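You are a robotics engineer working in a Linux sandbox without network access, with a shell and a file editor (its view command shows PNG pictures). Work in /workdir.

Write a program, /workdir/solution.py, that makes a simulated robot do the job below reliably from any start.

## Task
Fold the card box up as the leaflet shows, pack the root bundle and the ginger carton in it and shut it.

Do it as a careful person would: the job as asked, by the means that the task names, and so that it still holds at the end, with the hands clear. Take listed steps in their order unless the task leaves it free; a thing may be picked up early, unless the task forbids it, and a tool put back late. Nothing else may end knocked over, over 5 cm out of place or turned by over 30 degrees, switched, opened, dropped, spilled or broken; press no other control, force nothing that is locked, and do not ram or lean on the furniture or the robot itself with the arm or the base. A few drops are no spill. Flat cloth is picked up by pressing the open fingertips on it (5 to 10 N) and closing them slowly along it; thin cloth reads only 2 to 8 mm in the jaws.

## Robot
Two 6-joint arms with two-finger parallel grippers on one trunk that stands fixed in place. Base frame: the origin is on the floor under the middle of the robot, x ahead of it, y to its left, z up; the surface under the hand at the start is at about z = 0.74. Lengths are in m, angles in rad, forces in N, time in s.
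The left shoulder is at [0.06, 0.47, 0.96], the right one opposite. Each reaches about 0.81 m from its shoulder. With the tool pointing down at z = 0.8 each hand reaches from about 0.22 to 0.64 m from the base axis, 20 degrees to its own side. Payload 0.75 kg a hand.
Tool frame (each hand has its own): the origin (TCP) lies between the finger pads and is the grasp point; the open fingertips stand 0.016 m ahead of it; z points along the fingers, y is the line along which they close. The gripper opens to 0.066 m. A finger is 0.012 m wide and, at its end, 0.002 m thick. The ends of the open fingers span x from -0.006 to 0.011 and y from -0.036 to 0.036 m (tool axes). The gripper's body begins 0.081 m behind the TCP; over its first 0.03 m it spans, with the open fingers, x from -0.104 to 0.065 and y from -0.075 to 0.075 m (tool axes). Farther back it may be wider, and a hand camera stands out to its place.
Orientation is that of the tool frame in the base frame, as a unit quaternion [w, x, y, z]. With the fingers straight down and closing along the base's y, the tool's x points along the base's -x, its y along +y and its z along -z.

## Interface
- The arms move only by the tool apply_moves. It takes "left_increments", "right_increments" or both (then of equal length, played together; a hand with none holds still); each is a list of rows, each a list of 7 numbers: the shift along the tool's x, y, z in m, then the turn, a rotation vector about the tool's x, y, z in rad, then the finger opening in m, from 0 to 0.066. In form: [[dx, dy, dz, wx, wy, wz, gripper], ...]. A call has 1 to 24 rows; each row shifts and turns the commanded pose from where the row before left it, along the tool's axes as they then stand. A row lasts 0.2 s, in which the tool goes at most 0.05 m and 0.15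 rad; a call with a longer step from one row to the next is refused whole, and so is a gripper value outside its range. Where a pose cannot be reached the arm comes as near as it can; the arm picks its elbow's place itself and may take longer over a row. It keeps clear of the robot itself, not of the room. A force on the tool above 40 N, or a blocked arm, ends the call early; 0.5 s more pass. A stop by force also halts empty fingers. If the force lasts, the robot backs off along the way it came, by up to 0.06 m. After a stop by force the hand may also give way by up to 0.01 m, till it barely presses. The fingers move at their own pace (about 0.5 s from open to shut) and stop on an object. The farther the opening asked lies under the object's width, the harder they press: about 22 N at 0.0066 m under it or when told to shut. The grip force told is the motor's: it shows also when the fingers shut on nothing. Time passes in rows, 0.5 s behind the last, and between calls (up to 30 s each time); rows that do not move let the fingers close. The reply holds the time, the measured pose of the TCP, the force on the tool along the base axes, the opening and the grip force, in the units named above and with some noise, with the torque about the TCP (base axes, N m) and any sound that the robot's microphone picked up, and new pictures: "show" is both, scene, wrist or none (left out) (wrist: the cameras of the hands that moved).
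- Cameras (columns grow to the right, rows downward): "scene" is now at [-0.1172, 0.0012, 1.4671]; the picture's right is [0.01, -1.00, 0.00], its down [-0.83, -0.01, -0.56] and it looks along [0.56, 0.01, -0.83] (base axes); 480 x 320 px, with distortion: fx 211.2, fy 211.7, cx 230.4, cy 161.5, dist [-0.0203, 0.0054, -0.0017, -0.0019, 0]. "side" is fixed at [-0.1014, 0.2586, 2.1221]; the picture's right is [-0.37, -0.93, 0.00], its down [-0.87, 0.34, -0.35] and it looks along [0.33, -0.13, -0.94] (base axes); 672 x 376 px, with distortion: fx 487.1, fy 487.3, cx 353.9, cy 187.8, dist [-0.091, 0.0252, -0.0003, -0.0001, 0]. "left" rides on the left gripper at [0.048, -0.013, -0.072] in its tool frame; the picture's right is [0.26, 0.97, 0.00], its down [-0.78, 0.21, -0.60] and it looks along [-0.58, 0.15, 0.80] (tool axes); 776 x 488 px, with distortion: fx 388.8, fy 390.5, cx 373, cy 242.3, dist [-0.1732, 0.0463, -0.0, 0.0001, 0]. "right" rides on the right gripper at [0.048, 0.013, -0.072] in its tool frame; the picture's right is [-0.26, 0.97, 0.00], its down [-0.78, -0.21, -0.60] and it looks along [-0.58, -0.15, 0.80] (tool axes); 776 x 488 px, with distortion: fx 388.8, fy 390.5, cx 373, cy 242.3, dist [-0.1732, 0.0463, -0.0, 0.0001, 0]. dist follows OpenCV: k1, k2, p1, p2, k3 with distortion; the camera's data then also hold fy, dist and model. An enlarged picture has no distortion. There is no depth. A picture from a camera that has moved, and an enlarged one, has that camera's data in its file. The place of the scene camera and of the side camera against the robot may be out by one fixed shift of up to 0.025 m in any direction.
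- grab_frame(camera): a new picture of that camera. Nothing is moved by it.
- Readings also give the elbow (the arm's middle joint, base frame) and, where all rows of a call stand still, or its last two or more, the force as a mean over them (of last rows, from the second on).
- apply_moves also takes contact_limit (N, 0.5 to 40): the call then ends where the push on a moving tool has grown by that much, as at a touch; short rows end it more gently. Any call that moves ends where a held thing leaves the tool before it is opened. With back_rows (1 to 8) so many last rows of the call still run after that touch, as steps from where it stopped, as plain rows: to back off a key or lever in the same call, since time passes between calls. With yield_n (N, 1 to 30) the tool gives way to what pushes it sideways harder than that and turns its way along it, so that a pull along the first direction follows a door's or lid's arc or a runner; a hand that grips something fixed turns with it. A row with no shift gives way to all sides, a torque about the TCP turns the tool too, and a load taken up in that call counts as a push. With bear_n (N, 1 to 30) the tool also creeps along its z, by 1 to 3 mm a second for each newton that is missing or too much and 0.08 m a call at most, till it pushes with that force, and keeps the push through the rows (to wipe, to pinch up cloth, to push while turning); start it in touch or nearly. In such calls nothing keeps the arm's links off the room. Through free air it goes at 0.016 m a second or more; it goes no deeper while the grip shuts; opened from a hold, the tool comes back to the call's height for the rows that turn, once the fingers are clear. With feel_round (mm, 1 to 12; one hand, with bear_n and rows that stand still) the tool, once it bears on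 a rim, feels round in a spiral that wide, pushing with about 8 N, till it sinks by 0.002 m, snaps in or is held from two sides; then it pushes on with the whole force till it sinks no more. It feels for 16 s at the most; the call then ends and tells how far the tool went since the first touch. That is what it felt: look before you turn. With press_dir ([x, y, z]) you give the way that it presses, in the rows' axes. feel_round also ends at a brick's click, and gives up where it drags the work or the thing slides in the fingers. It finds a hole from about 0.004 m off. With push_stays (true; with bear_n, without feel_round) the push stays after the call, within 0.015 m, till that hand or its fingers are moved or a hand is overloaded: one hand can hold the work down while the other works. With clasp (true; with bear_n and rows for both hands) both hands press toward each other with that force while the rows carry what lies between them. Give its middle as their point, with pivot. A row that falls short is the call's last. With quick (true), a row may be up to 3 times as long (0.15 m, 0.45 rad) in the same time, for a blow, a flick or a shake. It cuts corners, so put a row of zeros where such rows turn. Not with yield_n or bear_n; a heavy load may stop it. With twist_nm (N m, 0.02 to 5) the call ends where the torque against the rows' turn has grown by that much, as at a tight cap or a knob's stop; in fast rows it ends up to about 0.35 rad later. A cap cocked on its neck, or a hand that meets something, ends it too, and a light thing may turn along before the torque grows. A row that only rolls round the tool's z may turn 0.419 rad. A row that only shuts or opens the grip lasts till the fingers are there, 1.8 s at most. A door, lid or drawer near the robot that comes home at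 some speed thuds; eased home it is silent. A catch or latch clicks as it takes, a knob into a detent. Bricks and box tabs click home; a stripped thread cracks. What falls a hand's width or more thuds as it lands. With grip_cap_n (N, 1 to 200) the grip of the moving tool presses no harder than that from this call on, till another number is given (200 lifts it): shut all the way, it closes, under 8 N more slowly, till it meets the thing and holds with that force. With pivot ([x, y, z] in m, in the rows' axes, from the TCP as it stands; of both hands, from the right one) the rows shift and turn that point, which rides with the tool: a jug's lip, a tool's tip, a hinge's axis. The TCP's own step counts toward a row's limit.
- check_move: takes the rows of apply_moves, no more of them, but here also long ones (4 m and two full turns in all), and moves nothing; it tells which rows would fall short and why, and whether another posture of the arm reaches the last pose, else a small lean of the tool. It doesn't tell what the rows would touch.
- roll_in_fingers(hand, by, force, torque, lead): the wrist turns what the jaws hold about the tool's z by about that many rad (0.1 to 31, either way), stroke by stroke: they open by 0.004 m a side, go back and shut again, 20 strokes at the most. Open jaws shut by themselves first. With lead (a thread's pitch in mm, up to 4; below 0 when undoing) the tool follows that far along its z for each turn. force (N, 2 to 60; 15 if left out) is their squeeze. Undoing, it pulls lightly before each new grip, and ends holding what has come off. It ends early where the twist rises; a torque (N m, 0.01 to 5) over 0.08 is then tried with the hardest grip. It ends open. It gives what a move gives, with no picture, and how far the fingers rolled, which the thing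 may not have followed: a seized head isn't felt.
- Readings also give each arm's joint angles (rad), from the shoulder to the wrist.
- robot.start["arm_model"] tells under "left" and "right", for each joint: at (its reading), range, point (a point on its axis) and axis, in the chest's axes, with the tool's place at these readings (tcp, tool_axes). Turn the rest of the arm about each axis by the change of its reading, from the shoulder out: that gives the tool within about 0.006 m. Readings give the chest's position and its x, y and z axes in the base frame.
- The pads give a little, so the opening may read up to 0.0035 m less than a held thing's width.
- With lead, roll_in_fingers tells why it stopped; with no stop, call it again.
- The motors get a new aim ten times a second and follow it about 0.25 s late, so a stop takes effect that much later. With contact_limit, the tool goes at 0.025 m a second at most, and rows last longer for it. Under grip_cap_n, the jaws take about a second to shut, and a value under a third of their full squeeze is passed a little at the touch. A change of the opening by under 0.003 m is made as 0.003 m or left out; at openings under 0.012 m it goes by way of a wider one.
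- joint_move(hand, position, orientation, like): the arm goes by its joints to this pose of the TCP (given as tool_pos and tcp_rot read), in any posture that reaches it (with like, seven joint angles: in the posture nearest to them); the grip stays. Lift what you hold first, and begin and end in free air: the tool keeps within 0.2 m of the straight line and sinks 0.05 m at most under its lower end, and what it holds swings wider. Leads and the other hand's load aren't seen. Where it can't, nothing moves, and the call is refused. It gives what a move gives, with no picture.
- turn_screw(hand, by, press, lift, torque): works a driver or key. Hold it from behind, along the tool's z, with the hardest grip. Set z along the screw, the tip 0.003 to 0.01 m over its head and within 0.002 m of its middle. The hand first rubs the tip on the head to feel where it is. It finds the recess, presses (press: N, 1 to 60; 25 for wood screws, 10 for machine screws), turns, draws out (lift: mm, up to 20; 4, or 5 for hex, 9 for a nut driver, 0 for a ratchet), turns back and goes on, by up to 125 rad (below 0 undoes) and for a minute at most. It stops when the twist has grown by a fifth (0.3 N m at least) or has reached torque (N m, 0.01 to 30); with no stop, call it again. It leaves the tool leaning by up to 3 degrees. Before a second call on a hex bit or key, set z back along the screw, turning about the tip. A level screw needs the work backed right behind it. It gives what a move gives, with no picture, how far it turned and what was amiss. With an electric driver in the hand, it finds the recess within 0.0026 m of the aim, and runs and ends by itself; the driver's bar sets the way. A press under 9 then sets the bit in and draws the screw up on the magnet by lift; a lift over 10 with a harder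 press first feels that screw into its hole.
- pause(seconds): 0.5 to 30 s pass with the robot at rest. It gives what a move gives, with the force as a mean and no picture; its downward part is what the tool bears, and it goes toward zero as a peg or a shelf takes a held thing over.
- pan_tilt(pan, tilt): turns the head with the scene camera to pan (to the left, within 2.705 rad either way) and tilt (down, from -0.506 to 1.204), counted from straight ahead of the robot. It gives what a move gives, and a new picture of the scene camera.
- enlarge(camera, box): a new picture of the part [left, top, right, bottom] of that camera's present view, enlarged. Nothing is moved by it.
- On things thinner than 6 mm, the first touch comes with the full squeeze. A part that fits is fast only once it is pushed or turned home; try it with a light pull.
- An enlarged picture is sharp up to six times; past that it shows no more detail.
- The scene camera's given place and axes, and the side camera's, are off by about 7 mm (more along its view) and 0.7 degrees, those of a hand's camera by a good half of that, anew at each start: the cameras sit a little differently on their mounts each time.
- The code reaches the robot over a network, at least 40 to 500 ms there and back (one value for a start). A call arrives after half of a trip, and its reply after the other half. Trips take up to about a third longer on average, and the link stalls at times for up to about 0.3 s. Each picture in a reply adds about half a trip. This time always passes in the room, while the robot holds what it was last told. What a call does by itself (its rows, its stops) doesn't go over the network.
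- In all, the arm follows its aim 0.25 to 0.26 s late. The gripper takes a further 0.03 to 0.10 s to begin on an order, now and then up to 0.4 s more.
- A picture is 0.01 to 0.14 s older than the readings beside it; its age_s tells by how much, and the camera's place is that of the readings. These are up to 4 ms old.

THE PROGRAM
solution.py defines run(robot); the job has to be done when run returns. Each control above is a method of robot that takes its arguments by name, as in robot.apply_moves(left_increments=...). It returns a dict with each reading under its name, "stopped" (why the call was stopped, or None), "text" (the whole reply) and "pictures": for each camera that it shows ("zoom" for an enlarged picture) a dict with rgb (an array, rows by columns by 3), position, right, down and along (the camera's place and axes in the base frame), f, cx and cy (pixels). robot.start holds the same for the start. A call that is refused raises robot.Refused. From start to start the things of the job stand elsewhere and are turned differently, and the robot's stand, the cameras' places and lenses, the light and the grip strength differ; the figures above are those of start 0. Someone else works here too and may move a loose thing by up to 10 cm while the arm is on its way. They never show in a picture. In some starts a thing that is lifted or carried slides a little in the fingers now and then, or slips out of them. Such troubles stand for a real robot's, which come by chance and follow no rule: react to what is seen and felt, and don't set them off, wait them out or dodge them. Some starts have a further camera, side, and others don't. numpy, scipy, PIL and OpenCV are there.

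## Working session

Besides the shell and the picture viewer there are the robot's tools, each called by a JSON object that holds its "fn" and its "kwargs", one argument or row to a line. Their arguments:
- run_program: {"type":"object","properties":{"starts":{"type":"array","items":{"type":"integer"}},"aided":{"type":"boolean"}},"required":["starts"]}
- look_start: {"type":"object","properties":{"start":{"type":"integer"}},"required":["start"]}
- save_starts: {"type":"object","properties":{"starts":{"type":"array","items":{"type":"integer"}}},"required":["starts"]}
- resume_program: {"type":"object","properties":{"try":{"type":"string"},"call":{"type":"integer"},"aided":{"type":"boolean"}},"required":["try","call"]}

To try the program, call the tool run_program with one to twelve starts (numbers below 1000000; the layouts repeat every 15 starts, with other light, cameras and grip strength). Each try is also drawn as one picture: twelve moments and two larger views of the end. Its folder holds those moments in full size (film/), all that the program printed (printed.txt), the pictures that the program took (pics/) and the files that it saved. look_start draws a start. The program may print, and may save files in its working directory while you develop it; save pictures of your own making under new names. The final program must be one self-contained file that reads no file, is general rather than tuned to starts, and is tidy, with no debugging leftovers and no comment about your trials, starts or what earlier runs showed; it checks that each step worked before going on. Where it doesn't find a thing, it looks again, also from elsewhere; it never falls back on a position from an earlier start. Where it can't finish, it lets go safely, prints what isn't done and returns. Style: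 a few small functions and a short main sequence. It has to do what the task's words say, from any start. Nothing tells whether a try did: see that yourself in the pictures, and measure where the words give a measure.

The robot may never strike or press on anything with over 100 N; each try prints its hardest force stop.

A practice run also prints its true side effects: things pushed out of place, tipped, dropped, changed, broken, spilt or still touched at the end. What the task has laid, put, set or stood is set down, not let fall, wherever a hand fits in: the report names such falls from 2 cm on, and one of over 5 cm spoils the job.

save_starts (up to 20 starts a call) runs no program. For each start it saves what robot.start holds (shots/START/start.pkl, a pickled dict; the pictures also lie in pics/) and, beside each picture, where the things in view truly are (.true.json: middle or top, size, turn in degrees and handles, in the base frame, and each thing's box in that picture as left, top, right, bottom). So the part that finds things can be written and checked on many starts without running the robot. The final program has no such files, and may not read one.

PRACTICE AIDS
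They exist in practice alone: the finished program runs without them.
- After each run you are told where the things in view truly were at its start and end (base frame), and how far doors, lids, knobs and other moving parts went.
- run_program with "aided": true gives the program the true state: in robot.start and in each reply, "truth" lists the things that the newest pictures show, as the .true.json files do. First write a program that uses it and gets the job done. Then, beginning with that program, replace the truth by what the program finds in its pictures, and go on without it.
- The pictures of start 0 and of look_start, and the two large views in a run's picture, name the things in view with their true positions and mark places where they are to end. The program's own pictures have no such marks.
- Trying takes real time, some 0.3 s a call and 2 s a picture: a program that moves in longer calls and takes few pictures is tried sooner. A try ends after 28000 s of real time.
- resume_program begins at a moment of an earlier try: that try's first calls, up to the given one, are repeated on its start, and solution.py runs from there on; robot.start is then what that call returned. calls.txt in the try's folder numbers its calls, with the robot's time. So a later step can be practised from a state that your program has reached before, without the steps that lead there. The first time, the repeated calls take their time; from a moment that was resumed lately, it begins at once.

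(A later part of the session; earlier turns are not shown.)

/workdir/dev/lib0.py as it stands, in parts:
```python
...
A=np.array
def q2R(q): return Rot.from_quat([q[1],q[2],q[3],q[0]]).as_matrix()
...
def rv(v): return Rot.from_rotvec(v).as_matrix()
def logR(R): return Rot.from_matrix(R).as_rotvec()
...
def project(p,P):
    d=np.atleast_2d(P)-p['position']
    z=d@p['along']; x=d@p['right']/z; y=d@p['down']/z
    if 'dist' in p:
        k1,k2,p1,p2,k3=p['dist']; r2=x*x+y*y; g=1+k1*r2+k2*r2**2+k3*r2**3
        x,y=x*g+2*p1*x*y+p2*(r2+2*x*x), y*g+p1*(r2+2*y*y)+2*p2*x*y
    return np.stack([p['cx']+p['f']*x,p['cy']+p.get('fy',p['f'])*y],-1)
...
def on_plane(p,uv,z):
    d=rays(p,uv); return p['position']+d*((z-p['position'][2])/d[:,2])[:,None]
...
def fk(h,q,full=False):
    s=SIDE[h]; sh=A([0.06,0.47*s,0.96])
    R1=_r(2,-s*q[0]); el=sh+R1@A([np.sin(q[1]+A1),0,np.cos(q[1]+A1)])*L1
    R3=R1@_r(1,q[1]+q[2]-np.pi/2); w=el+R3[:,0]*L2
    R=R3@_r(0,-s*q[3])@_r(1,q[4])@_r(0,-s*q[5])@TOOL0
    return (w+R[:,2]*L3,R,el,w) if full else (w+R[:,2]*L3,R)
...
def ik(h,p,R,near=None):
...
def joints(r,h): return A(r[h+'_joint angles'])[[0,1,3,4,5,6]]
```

View /tmp/a.png

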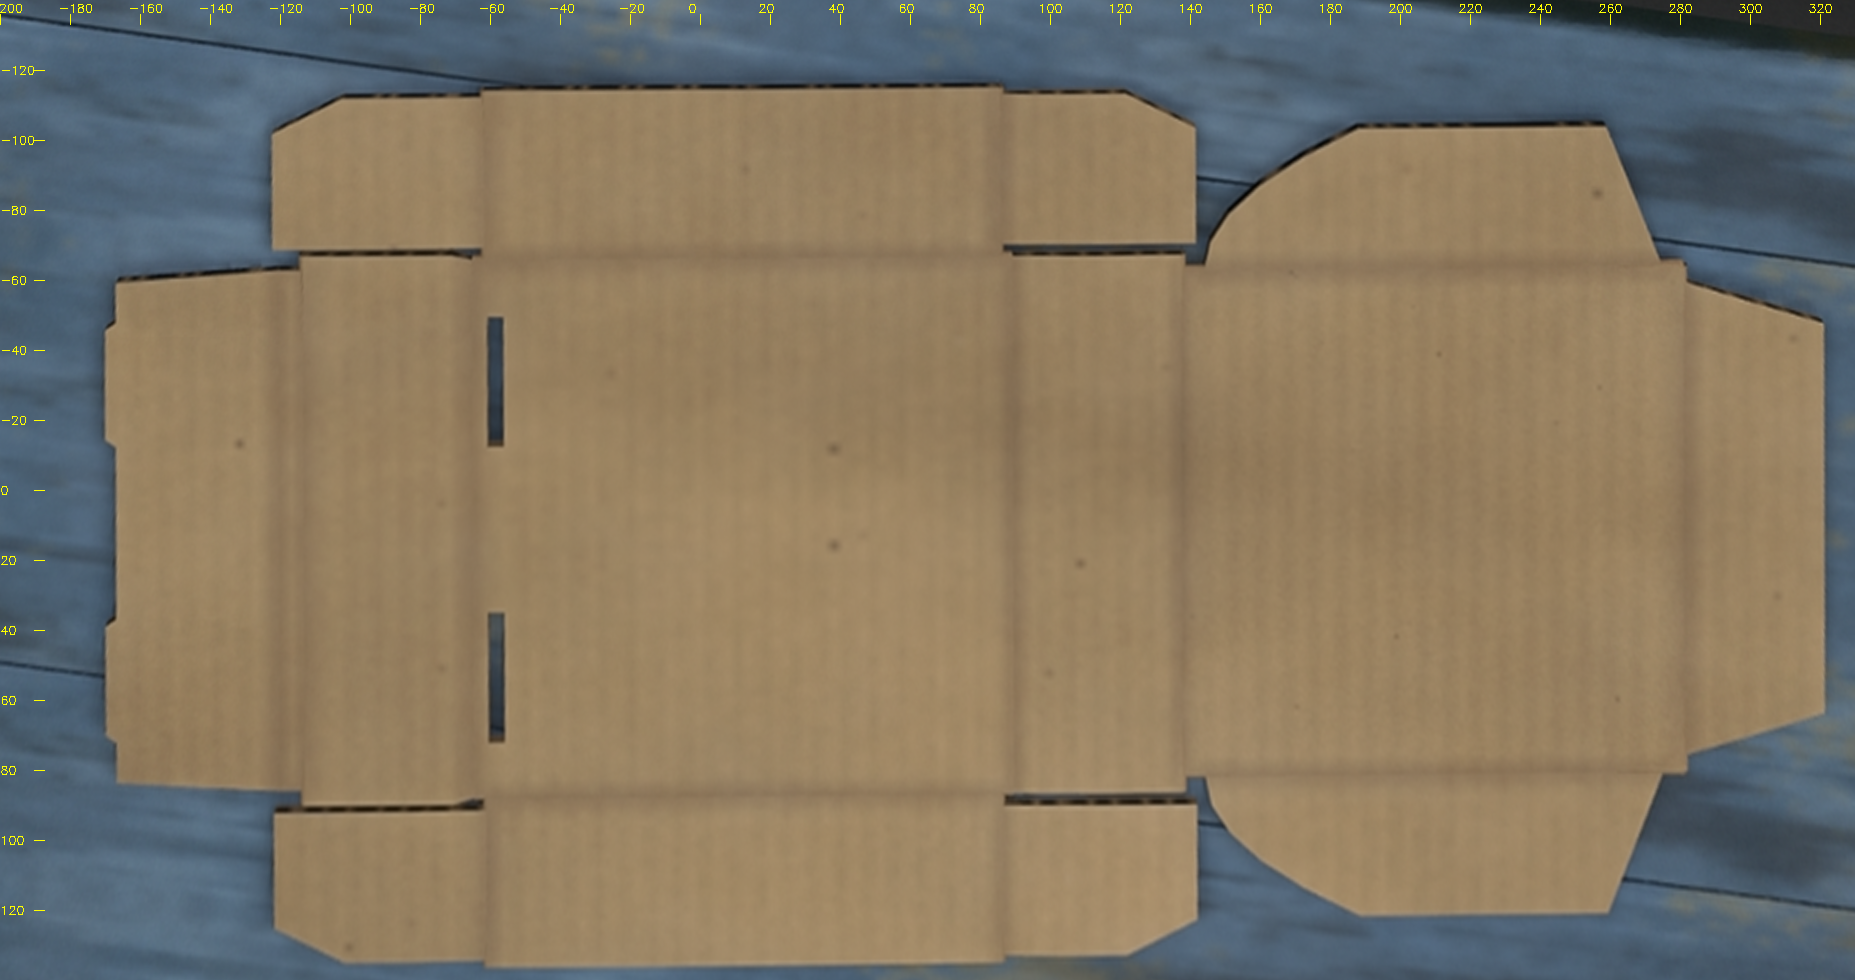

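View /tmp/b.png

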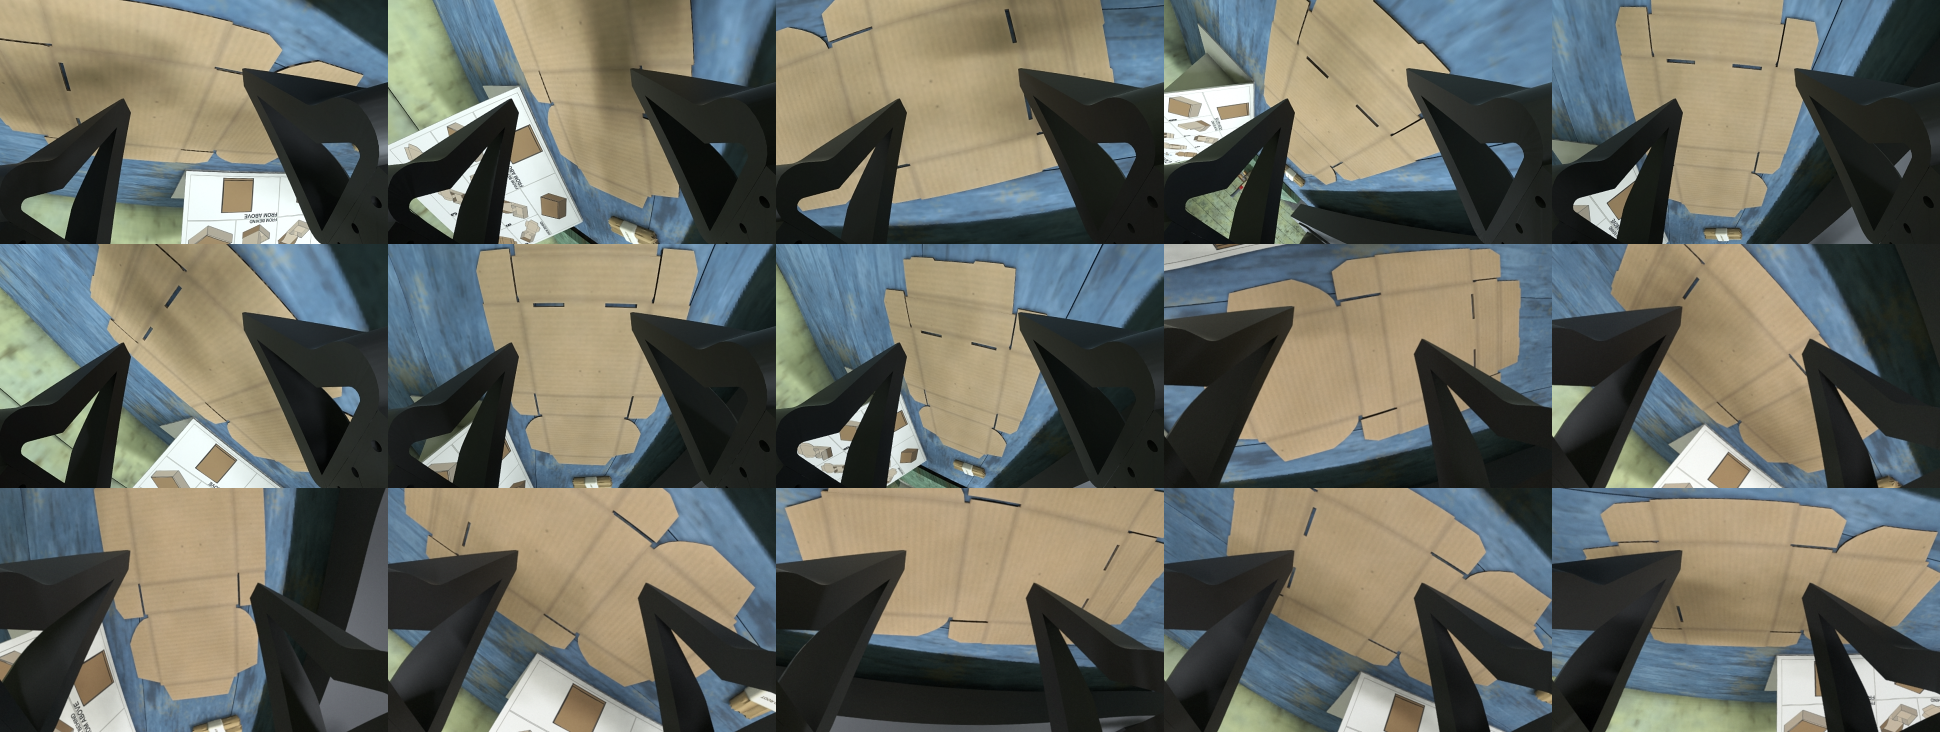

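```bash
cd /workdir; cat > dev/vis0.py <<'E'
from scipy import ndimage
from scipy.optimize import least_squares
HALF=[(0,-178.3),(24,-178.3),(26,-181.4),(58,-181.4),(60,-178.3),(71.5,-178.3),(74.5,-131.3),(74.5,-126.2),(78,-126.2),(78,-82),(76.5,-74.4),(79.5,-74.4),(79.5,-134),(113,-134),(123,-114),(123,-74.4),(124.6,-74.4),(124.6,74.4),(123,74.4),(123,109),(113,129),(79.5,129),(79.5,74.4),(76.7,74.4),(76.7,125.8),(73.2,125.8),(73.2,131.5),(80,133),(88,138),(96,147),(104,159),(112.3,175),(112.3,245.5),(73.2,260.7),(73.2,268.5),(67.5,268.5),(56,307.3),(0,307.3)]
OUT=A(HALF+[(-x,y) for x,y in HALF[::-1][1:-1]])/1000
SLOTS=[A([(s*24,-72.6),(s*24,-68.2),(s*60,-68.2),(s*60,-72.6)][::s])/1000 for s in (1,-1)]
def edge_samples(polys,step=0.004):
    P=[];N=[];I=[];k=0
    for poly in polys:
        for a,b in zip(poly,np.roll(poly,-1,0)):
            L=np.linalg.norm(b-a); k+=1
            if L<0.008: continue
            d=(b-a)/L; n=max(1,int((L-0.004)/step))
            for t in np.linspace(0.002,L-0.002,n+2)[1:-1]:
                P.append([*(a+d*t),0]);N.append([d[1],-d[0],0]);I.append(k-1)
    return A(P),A(N),A(I)
EP,EN,EI=edge_samples([OUT]+SLOTS)
def inside(p): return A([cv2.pointPolygonTest((OUT*1000).astype(np.float32),(float(x*1000),float(y*1000)),True) for x,y in p[:,:2]])/1000
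EOPEN=inside(EP+EN*0.01)<-0.006
def moved(cam,x):
    R=rv(x[3:6]); c=dict(cam); c['position']=cam['position']+x[:3]
    for k in('right','down','along'): c[k]=R@cam[k]
    return c
def samp(im,uv,cval=0.): return ndimage.map_coordinates(im,[uv[...,1],uv[...,0]],order=1,cval=cval)
def valid(cam,P):
    d=P-cam['position']; z=d@cam['along']
    return (z>0.03)&(np.hypot(d@cam['right'],d@cam['down'])<1.45*z)
def fit_cam(cam,c,Rb,mask,verbose=False):
    rgb=cam['rgb'].astype(np.float32); s=rgb.sum(2)+30
    ch=(rgb[...,0]-rgb[...,2])/s
    card=((ch>0.06)&(rgb[...,0]>rgb[...,1])).astype(np.float32); blue=(ch<-0.04).astype(np.float32)
    sc=(card-blue)*mask
    P=EP@Rb.T+c; N=EN@Rb.T
    x=np.zeros(6)
    Po=P[EOPEN][::2];No=N[EOPEN][::2]
    best=None
    for sig,off in((12,0.012),(5,0.005)):
        S=cv2.GaussianBlur(sc,(0,0),sig); ok=valid(cam,Po)
        Q=np.concatenate([Po[ok]-No[ok]*off,Po[ok]+No[ok]*off]); sg=np.repeat([1,-1],ok.sum())
        if best is None:
            cands=[np.r_[0,0,0,cam['right']*a+cam['down']*b+cam['along']*e] for a in np.arange(-.15,.151,.03) for b in np.arange(-.15,.151,.03) for e in (-.08,-.04,0,.04,.08)]
            x=best=max(cands,key=lambda x:(samp(S,project(moved(cam,x),Q))*sg).sum())
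        f=lambda x:np.r_[1-samp(S,project(moved(cam,x),Q))*sg,x[:3]/0.02,x[3:]/0.2]
        x=least_squares(f,x,x_scale=[.01]*3+[.03]*3,diff_step=None,max_nfev=30).x
    E=cv2.GaussianBlur(rgb[...,0]-0.6*rgb[...,2],(0,0),0.7)
    for rng in(10,5,3,3):
        C=moved(cam,x); uv=project(C,P); T=np.cross(N,[0,0,1.]); t=project(C,P+T*0.001)-uv
        n=np.stack([t[:,1],-t[:,0]],1); n/=np.linalg.norm(n,axis=1)[:,None]
        n*=np.sign(((project(C,P+N*0.001)-uv)*n).sum(1))[:,None]
        ss=np.arange(-rng-1,rng+1.01,0.5); pts=uv[:,None]+n[:,None]*ss[None,:,None]
        pr=samp(E,pts); g=pr[:,:-2]-pr[:,2:]
        ok=valid(C,P)&(samp(mask,pts).min(1)>0.99)&(EOPEN|(rng<6))
        k=np.clip(g.argmax(1),1,g.shape[1]-2); i=np.arange(len(k))
        a,b,d=g[i,k-1],g[i,k],g[i,k+1]
        off=ss[1:-1][k]+0.5*np.clip(0.5*(a-d)/np.minimum(a-2*b+d,-1e-6),-1,1)
        ok&=b>10
        tgt=uv+n*off[:,None]
        f=lambda x:((project(moved(cam,x),P[ok])-tgt[ok])*n[ok]).sum(1)
        r=least_squares(f,x,loss='cauchy',f_scale=0.7 if rng<6 else 2,x_scale=[.01]*3+[.03]*3); x=r.x
    cov=np.linalg.inv(r.jac.T@r.jac)
    return x,dict(n=ok.sum(),med=np.median(np.abs(r.fun)),sd=np.sqrt(np.diag(cov))*0.5,ok=ok,res=r.fun,tgt=tgt,cov=cov)
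E
cat > dev/pnp.py <<'E'
exec(open('/workdir/dev/lib0.py').read()); exec(open('/workdir/dev/vis0.py').read())
log=pickle.load(open('/workdir/runs/005_start14/log.pkl','rb'))
c=A([0.4013, 0.0376,0.743]); Rb=rv([0,0,0.142])
out=[]; from collections import defaultdict; er=defaultdict(list)
for h in ('right','left'):
    L=[r for t,r in log if t==h]
    mx=np.percentile([r['pictures'][h]['rgb'].max(2) for r in L],70,axis=0)
    mask=cv2.erode((mx>85).astype(np.uint8),np.ones((9,9))).astype(np.float32)
    cv2.imwrite(f'/workdir/dev/mask_{h}.png',mask*255)
    for r in L:
        cam=r['pictures'][h]
        x,i=fit_cam(cam,c,Rb,mask)
        tip=A(r[h+'_tool_pos'])+q2R(r[h+'_tcp_rot'])@[0,0,0.016]
        dtip=x[:3]+(rv(x[3:])-np.eye(3))@(tip-cam['position'])
        print(h[0],np.round(joints(r,h),2),'dtip',np.round(dtip*1000,1),'rot',np.round(np.degrees(x[3:]),1),i['n'],round(i['med'],2),np.round(i['sd'][:3]*1000,1))
        out.append((h,{k:v for k,v in r.items() if k!='pictures'},{k:v for k,v in cam.items() if k!='rgb'},x,i))
        if i['med']<0.6:
            W=on_plane(moved(cam,x),i['tgt'][i['ok']],0.743); d=(((W-c)@Rb-EP[i['ok']])*EN[i['ok']]).sum(1)
            for k,v in zip(EI[i['ok']],d): er[k].append(v)
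pickle.dump(out,open('/workdir/dev/pnp14.pkl','wb'))
print([(k,tuple(np.round(EP[EI==k].mean(0)[:2]*1000).astype(int).tolist()),round(float(np.median(v))*1000,1)) for k,v in sorted(er.items()) if abs(np.median(v))>0.00025])
E
time python3 dev/pnp.py
```

```text
r [ 1.21  0.77  1.18 -0.2   1.02  0.62] dtip [-8.5  6.   8.1] rot [ 2.1 -0.5 -3.1] 216 0.18 [0.1 0.2 0.1]
r [ 1.1   0.66  1.39 -0.36  0.55 -2.73] dtip [-5.   5.2 11. ] rot [ 2.3  0.2 -2.4] 200 0.16 [0.2 0.2 0.1]
r [ 1.13  0.58  1.45 -0.37  1.03 -0.12] dtip [-7.   4.8  8. ] rot [ 2.1 -1.  -2.9] 250 0.16 [0.2 0.1 0.3]
r [ 1.36  0.96  0.9  -0.72  1.27 -0.12] dtip [-10.7   5.8   7.4] rot [ 3.7 -1.1 -2.1] 167 0.11 [0.2 0.4 0.3]
r [ 1.2   0.67  1.22 -0.01  1.02  1.66] dtip [-5.2  7.9  9.6] rot [ 1.6 -0.6 -3.6] 252 0.16 [0.1 0.2 0.2]
r [ 1.09  0.89  0.76 -0.    1.42  0.13] dtip [-6.2  3.9  8. ] rot [ 0.9 -0.9 -4. ] 234 0.18 [0.2 0.2 0.2]
r [ 1.14  0.89  0.92 -0.46  1.23 -2.1 ] dtip [-3.6  5.2 10.8] rot [ 2.3 -2.2 -3. ] 147 0.13 [0.4 0.2 0.1]
r [ 1.02  0.46  1.59  0.08  0.93 -0.18] dtip [-5.   2.4  8.2] rot [ 0.6 -0.2 -3.4] 266 0.19 [0.1 0.2 0.2]
r [ 1.17  0.73  1.11 -0.12  0.94  1.7 ] dtip [-6.3  7.6 10.3] rot [ 2.1 -0.2 -3.2] 213 0.16 [0.3 0.4 0.4]
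r [ 0.68  0.37  2.03 -2.29 -0.21  0.43] dtip [-10.1  -1.5   2.7] rot [ 0.5  2.5 -1.7] 290 0.2 [0.2 0.1 0.1]
r [ 1.12  0.82  0.83 -0.18  1.31 -1.09] dtip [-4.1  2.   8.7] rot [ 1.3 -0.9 -3.6] 196 0.18 [0.4 0.2 0.3]
r [ 1.09  0.61  1.31 -0.02  0.96  1.68] dtip [-4.8  7.3  9.4] rot [ 1.6 -0.8 -3.4] 202 0.13 [0.3 0.3 0.3]
r [ 0.88  0.61  1.2  -0.01  1.32 -1.24] dtip [-1.1  0.5  7.3] rot [-0.1 -1.3 -3.7] 293 0.24 [0.3 0.1 0.1]
r [ 0.96  0.52  1.64  0.    0.58 -1.33] dtip [-4.1  0.9  7.8] rot [ 1.   0.3 -2.9] 215 0.2 [0.2 0.1 0.2]
r [ 0.78  0.74  1.25 -2.33 -0.89 -1.18] dtip [-6.3 -1.5  3.6] rot [-1.6  2.6 -2. ] 184 0.15 [0.3 0.3 0.1]
r [ 1.29  0.74  1.25 -0.54  1.3   0.37] dtip [-8.8  7.5  7.5] rot [ 3.  -1.6 -2.5] 254 0.14 [0.1 0.2 0.3]
r [ 1.01  0.35  1.85  0.14  0.7  -0.18] dtip [-6.   2.1  8.1] rot [ 0.8  0.1 -3.2] 267 0.2 [0.1 0.1 0.2]
r [ 0.86  0.44  1.61 -0.13  0.63 -1.36] dtip [-4.6  0.8  7.4] rot [ 1.5 -0.1 -2.8] 302 0.22 [0.3 0.1 0.2]
r [ 0.86  0.75  1.   -0.03  1.36 -1.16] dtip [-2.2  0.7  6.9] rot [ 0.  -1.4 -3.8] 320 0.27 [0.3 0.1 0.1]
r [ 1.14  0.55  1.37 -0.01  1.22  0.33] dtip [-5.3  4.9  8.6] rot [ 0.9 -1.  -3.7] 235 0.18 [0.2 0.3 0.4]
r [0.78 0.56 1.41 0.57 0.65 2.09] dtip [-1.   1.5  7.9] rot [ 0.5  0.8 -3.3] 280 0.24 [0.5 0.2 0.1]
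r [ 0.92  0.22  1.95 -0.34  0.67 -0.88] dtip [-4.7  2.1  8.3] rot [ 1.8 -0.3 -2.7] 368 0.2 [0.2 0.1 0.2]
l [1.04 0.82 0.85 0.02 1.44 1.34] dtip [ 0.6 -5.3  0.6] rot [-1.8  1.   0.1] 302 0.19 [0.2 0.2 0.1]
l [0.84 0.71 1.13 0.08 0.98 2.86] dtip [-0.5  0.1  0.3] rot [-1.9 -0.4  0.3] 201 0.2 [0.4 0.2 0.2]
l [ 0.67  0.23  1.94 -0.13  0.55 -2.65] dtip [-2.5  0.2 -0.4] rot [-1.4 -0.9  0.6] 317 0.2 [0.2 0.1 0.1]
l [ 0.84  0.43  1.57 -0.04  0.99 -1.29] dtip [-5.2 -5.  -0. ] rot [-1.  -0.2  0.5] 200 0.2 [0.4 0.3 0.2]
l [ 0.86  0.22  2.14 -0.51  0.56 -0.22] dtip [-4.  -7.  -0.7] rot [-0.7  0.2  0.8] 253 0.15 [0.2 0.1 0.1]
l [ 1.16  0.36  1.7  -0.18  0.78  1.88] dtip [ 1.  -4.5  2.2] rot [-1.8  0.9  0.2] 220 0.15 [0.2 0.3 0.2]
l [ 1.02  0.17  1.96 -0.2   1.   -0.24] dtip [-4.7 -8.2 -0.8] rot [-0.9  0.5  0.5] 302 0.2 [0.2 0.2 0.2]
l [ 0.8   0.41  1.55 -0.01  1.18 -1.2 ] dtip [-5.4 -5.7 -0.3] rot [-1.  -0.1  0.3] 229 0.19 [0.4 0.2 0.1]
l [0.74 0.43 1.34 0.26 1.2  2.02] dtip [ 1.5 -0.6  0.6] rot [-2.2 -0.1  0.3] 210 0.14 [0.6 0.3 0.1]
l [ 0.96  0.93  0.67 -0.36  1.51 -1.87] dtip [-7.2 -1.1 -1.9] rot [-1.2 -0.4 -0.1] 217 0.18 [0.3 0.3 0.2]
l [ 0.64  0.63  1.22  0.14  1.17 -2.49] dtip [-4.5 -0.7  0.7] rot [-1.4 -1.   0.5] 269 0.25 [0.1 0.2 0.2]
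l [0.86 0.3  1.82 0.12 0.8  1.21] dtip [ 2.5 -4.8  1.6] rot [-1.8  0.3  0.4] 220 0.22 [0.3 0.1 0.2]
l [ 1.07  0.13  2.33 -0.5   0.38  0.7 ] dtip [-2.1 -8.5  1.4] rot [-0.9  0.6  0.6] 206 0.18 [0.1 0.1 0.2]
l [0.64 0.36 1.8  0.59 0.51 2.25] dtip [2.2 1.7 0.5] rot [-1.7 -0.9  0.9] 205 0.17 [0.3 0.2 0.1]
l [ 0.62  0.48  1.52  0.08  1.12 -2.54] dtip [-3.8 -1.3 -0.4] rot [-1.4 -0.9  0.4] 199 0.16 [0.2 0.2 0.1]
l [ 1.12  0.55  1.49 -0.55  0.79 -2.2 ] dtip [-4.3 -0.1 -1.3] rot [-1.5 -0.2  0.2] 190 0.19 [0.4 0.2 0.1]
l [ 0.79  0.21  1.92  0.05  0.98 -0.75] dtip [-3.5 -7.7  0.4] rot [-0.9 -0.   0.5] 294 0.14 [0.2 0.1 0.2]
l [0.98 0.48 1.44 0.06 1.04 1.26] dtip [ 1.7 -5.6  1.8] rot [-1.8  0.8  0.3] 237 0.2 [0.2 0.2 0.1]
l [0.64 0.62 1.07 0.27 1.3  2.2 ] dtip [0.5 0.1 0.5] rot [-2.1 -0.5  0.3] 225 0.18 [0.5 0.3 0.2]
l [ 1.14  0.3   2.08  1.96 -0.69  2.17] dtip [-4.3  3.  -3.3] rot [-0.3 -0.4  1.2] 227 0.23 [0.3 0.1 0.2]
l [ 1.17  0.51  1.48 -0.2   1.13  1.16] dtip [-1.1 -7.   0.5] rot [-1.5  1.2  0.2] 312 0.24 [0.1 0.2 0.1]
l [ 0.44  0.22  2.18  1.16  0.79 -0.22] dtip [ 6.9 -2.2  2.8] rot [-0.9 -0.2  0.7] 194 0.12 [0.3 0.1 0.2]
[(np.int64(5), (73, -155), -0.4), (np.int64(11), (80, -104), -0.7), (np.int64(18), (123, 92), -0.3), (np.int64(19), (118, 119), -0.4), (np.int64(20), (96, 129), -0.3), (np.int64(21), (80, 102), -0.3), (np.int64(35), (62, 288), -0.3), (np.int64(37), (-28, 307), 0.3), (np.int64(41), (-93, 253), 0.3), (np.int64(52), (-80, 102), -0.3), (np.int64(54), (-118, 119), -0.3), (np.int64(62), (-80, -104), -0.4), (np.int64(68), (-73, -155), -0.5)][ WARN:0@0.901] global loadsave.cpp:1063 imwrite_ Unsupported depth image for selected encoder is fallbacked to CV_8U.

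real	0m6.538s
user	0m5.935s
sys	0m0.307s
```

```bash
cd /workdir; cat > dev/kfit.py <<'E'
exec(open('/workdir/dev/lib0.py').read()); exec(open('/workdir/dev/vis0.py').read())
out=pickle.load(open('/workdir/dev/pnp14.pkl','rb'))
def camT(c): return c['position'],np.stack([c['right'],c['down'],c['along']],1)
def axes(h,q):
    p,R=fk(h,q); J=[]
    for j in range(6):
        d=q.copy(); d[j]+=1e-5; p2,R2=fk(h,d); J.append(np.r_[p2-p,logR(R2@R.T)]/1e-5)
    return A(J).T
def grav(h,q):
    def U(q):
        p,R,el,w=fk(h,q,True)
        return 9.81*(0.8*el[2]*0.7+0.8*(el[2]+w[2])/2+0.8*(w+R[:,2]*0.08-R[:,0]*0.015)[2])
    return A([-(U(q+1e-5*e)-U(q))/1e-5 for e in np.eye(6)])
for h in('right','left'):
    D=[o for o in out if o[0]==h]
    pre=[]
    for _,r,cam,x,i in D:
        p,R=A(r[h+'_tool_pos']),q2R(r[h+'_tcp_rot']); q=ik(h,p,R,joints(r,h))
        cp,cR=camT(cam); tp,tR=camT(moved(cam,x))
        pre.append((q,R.T@(cp-p),R.T@cR,tp,tR,grav(h,q)))
    print('mount sd',np.std([p[1] for p in pre],0)*1000,np.mean([p[1] for p in pre],0))
    for name,use in(('off+mount',[]),('+base',['b']),('+sag',['g']),('+base+sag',['b','g']),('+gain',['k']),('+sign',['s'])):
        def f(x):
            res=[]
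            for q,mp,mR,tp,tR,g in pre:
                qq=q+x[:6]
                if 'g' in use: qq=qq+x[18:24]*g
                if 's' in use: qq=qq+x[18:24]*np.tanh(g/0.05)
                if 'k' in use: qq=qq+x[18:24]*(q-pre[0][0])
                p,R=fk(h,qq); cp=p+R@(mp+x[6:9]); cR=R@rv(x[9:12])@mR
                if 'b' in use: cp=rv(x[15:18])@(cp-A([.4,0,.74]))+A([.4,0,.74])+x[12:15]; cR=rv(x[15:18])@cR
                res.append(np.r_[(cp-tp)*1000,logR(cR@tR.T)*250])
            return np.r_[np.ravel(res),x*3]
        r=least_squares(f,np.zeros(24)); e=r.fun[:-24].reshape(-1,6)
        print(h,name,'rms',np.round(e.std(0),2),'\n   off',np.round(np.degrees(r.x[:6]),2),'mount',np.round(r.x[6:9]*1000,1),np.round(np.degrees(r.x[9:12]),2),'base',np.round(r.x[12:15]*1000,1),np.round(np.degrees(r.x[15:18]),2),'x',np.round(r.x[18:]*1000,1))
E
python3 dev/kfit.py
```

```text
mount sd [0.4182 0.579  0.1751] [ 0.0481  0.0131 -0.0715]
right off+mount rms [0.39 0.52 0.54 0.27 0.45 0.21] 
   off [ 0.88 -0.15  0.07 -1.35 -1.04  5.75] mount [ 2.7  1.3 -7. ] [-0.46  0.17 -0.77] base [0. 0. 0.] [0. 0. 0.] x [0. 0. 0. 0. 0. 0.]
right +base rms [0.35 0.31 0.39 0.19 0.41 0.2 ] 
   off [ 0.36  0.2  -0.41 -1.53 -1.02  2.03] mount [ 1.9  4.  -6.6] [-0.41  0.15  2.63] base [-6.5  1.5  0.6] [0.06 0.26 0.15] x [0. 0. 0. 0. 0. 0.]
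right +sag rms [0.39 0.51 0.52 0.33 0.41 0.17] 
   off [ 0.89 -0.36  0.21 -1.36 -1.01  6.43] mount [ 2.8  0.7 -6.9] [-0.47  0.17 -1.44] base [0. 0. 0.] [0. 0. 0.] x [-0.   0.4 -0.6  1.7 -4.1 12.6]
right +base+sag rms [0.34 0.29 0.37 0.21 0.39 0.2 ] 
   off [ 0.37 -0.19 -0.   -1.57 -0.98  1.81] mount [ 1.8  4.2 -6.7] [-0.41  0.14  2.89] base [-6.8  1.2 -1.2] [-0.04  0.36  0.16] x [ 0.   0.5 -2.1 -3.5  0.4 10.6]
right +gain rms [0.41 0.48 0.52 0.29 0.44 0.23] 
   off [ 0.91 -0.21  0.11 -1.36 -1.01  6.54] mount [ 2.8  0.6 -6.4] [-0.47  0.17 -1.54] base [-0.  0. -0.] [-0.  0.  0.] x [2.1 2.9 0.5 0.1 0.1 0.2]
right +sign rms [0.39 0.52 0.54 0.3  0.42 0.18] 
   off [ 0.89 -0.08  0.04 -1.36 -1.01  6.79] mount [ 3.   0.3 -7. ] [-0.46  0.17 -1.79] base [ 0. -0. -0.] [ 0.  0. -0.] x [-0.  -1.3  0.8  0.3 -1.2  0.8]
mount sd [0.3389 0.3337 0.1842] [ 0.0483 -0.0128 -0.0725]
left off+mount rms [0.78 1.24 0.47 0.49 0.45 0.36] 
   off [ 0.09 -0.59  0.36  1.04 -0.79 11.36] mount [-2.6  6.2  2.1] [ 0.05  0.64 11.33] base [0. 0. 0.] [0. 0. 0.] x [0. 0. 0. 0. 0. 0.]
left +base rms [0.36 0.26 0.28 0.2  0.34 0.14] 
   off [-0.1   0.07 -0.7   0.97 -0.51 -1.06] mount [-4.3 -2.9  0.3] [ 0.09  0.62 -0.76] base [-4.   1.9 -1.9] [-0.08  0.12  0.17] x [0. 0. 0. 0. 0. 0.]
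left +sag rms [0.75 1.15 0.39 0.59 0.45 0.4 ] 
   off [ 0.09 -0.66 -0.3   1.04 -0.84  9.19] mount [-2.8  4.5  2. ] [0.07 0.65 9.17] base [-0. -0. -0.] [ 0. -0.  0.] x [ -0.    0.1   3.9   7.6   2.5 -16.2]
left +base+sag rms [0.36 0.27 0.27 0.2  0.32 0.15] 
   off [-0.1  -0.11 -0.64  0.97 -0.48 -1.  ] mount [-4.3 -2.8  0.1] [ 0.09  0.63 -0.69] base [-4.3  2.2 -3.4] [0.01 0.19 0.17] x [-0.   0.1 -0.3 -4.  -0.5 17.5]
left +gain rms [0.71 0.82 0.33 0.38 0.44 0.69] 
   off [ 0.16 -0.78  0.78  1.06 -1.03  4.49] mount [-3.6  0.9  2.5] [0.11 0.68 4.48] base [0. 0. 0.] [0. 0. 0.] x [ 7.1 -2.3 -6.  -0.7 -5.8 -0.1]
left +sign rms [0.75 1.21 0.48 0.53 0.45 0.36] 
   off [ 0.09 -0.3   0.18  1.04 -0.78 10.48] mount [-2.7  5.6  2.1] [ 0.05  0.63 10.45] base [0. 0. 0.] [0. 0. 0.] x [-0.  -5.2  3.2  1.  -0.2 -1.7]
```

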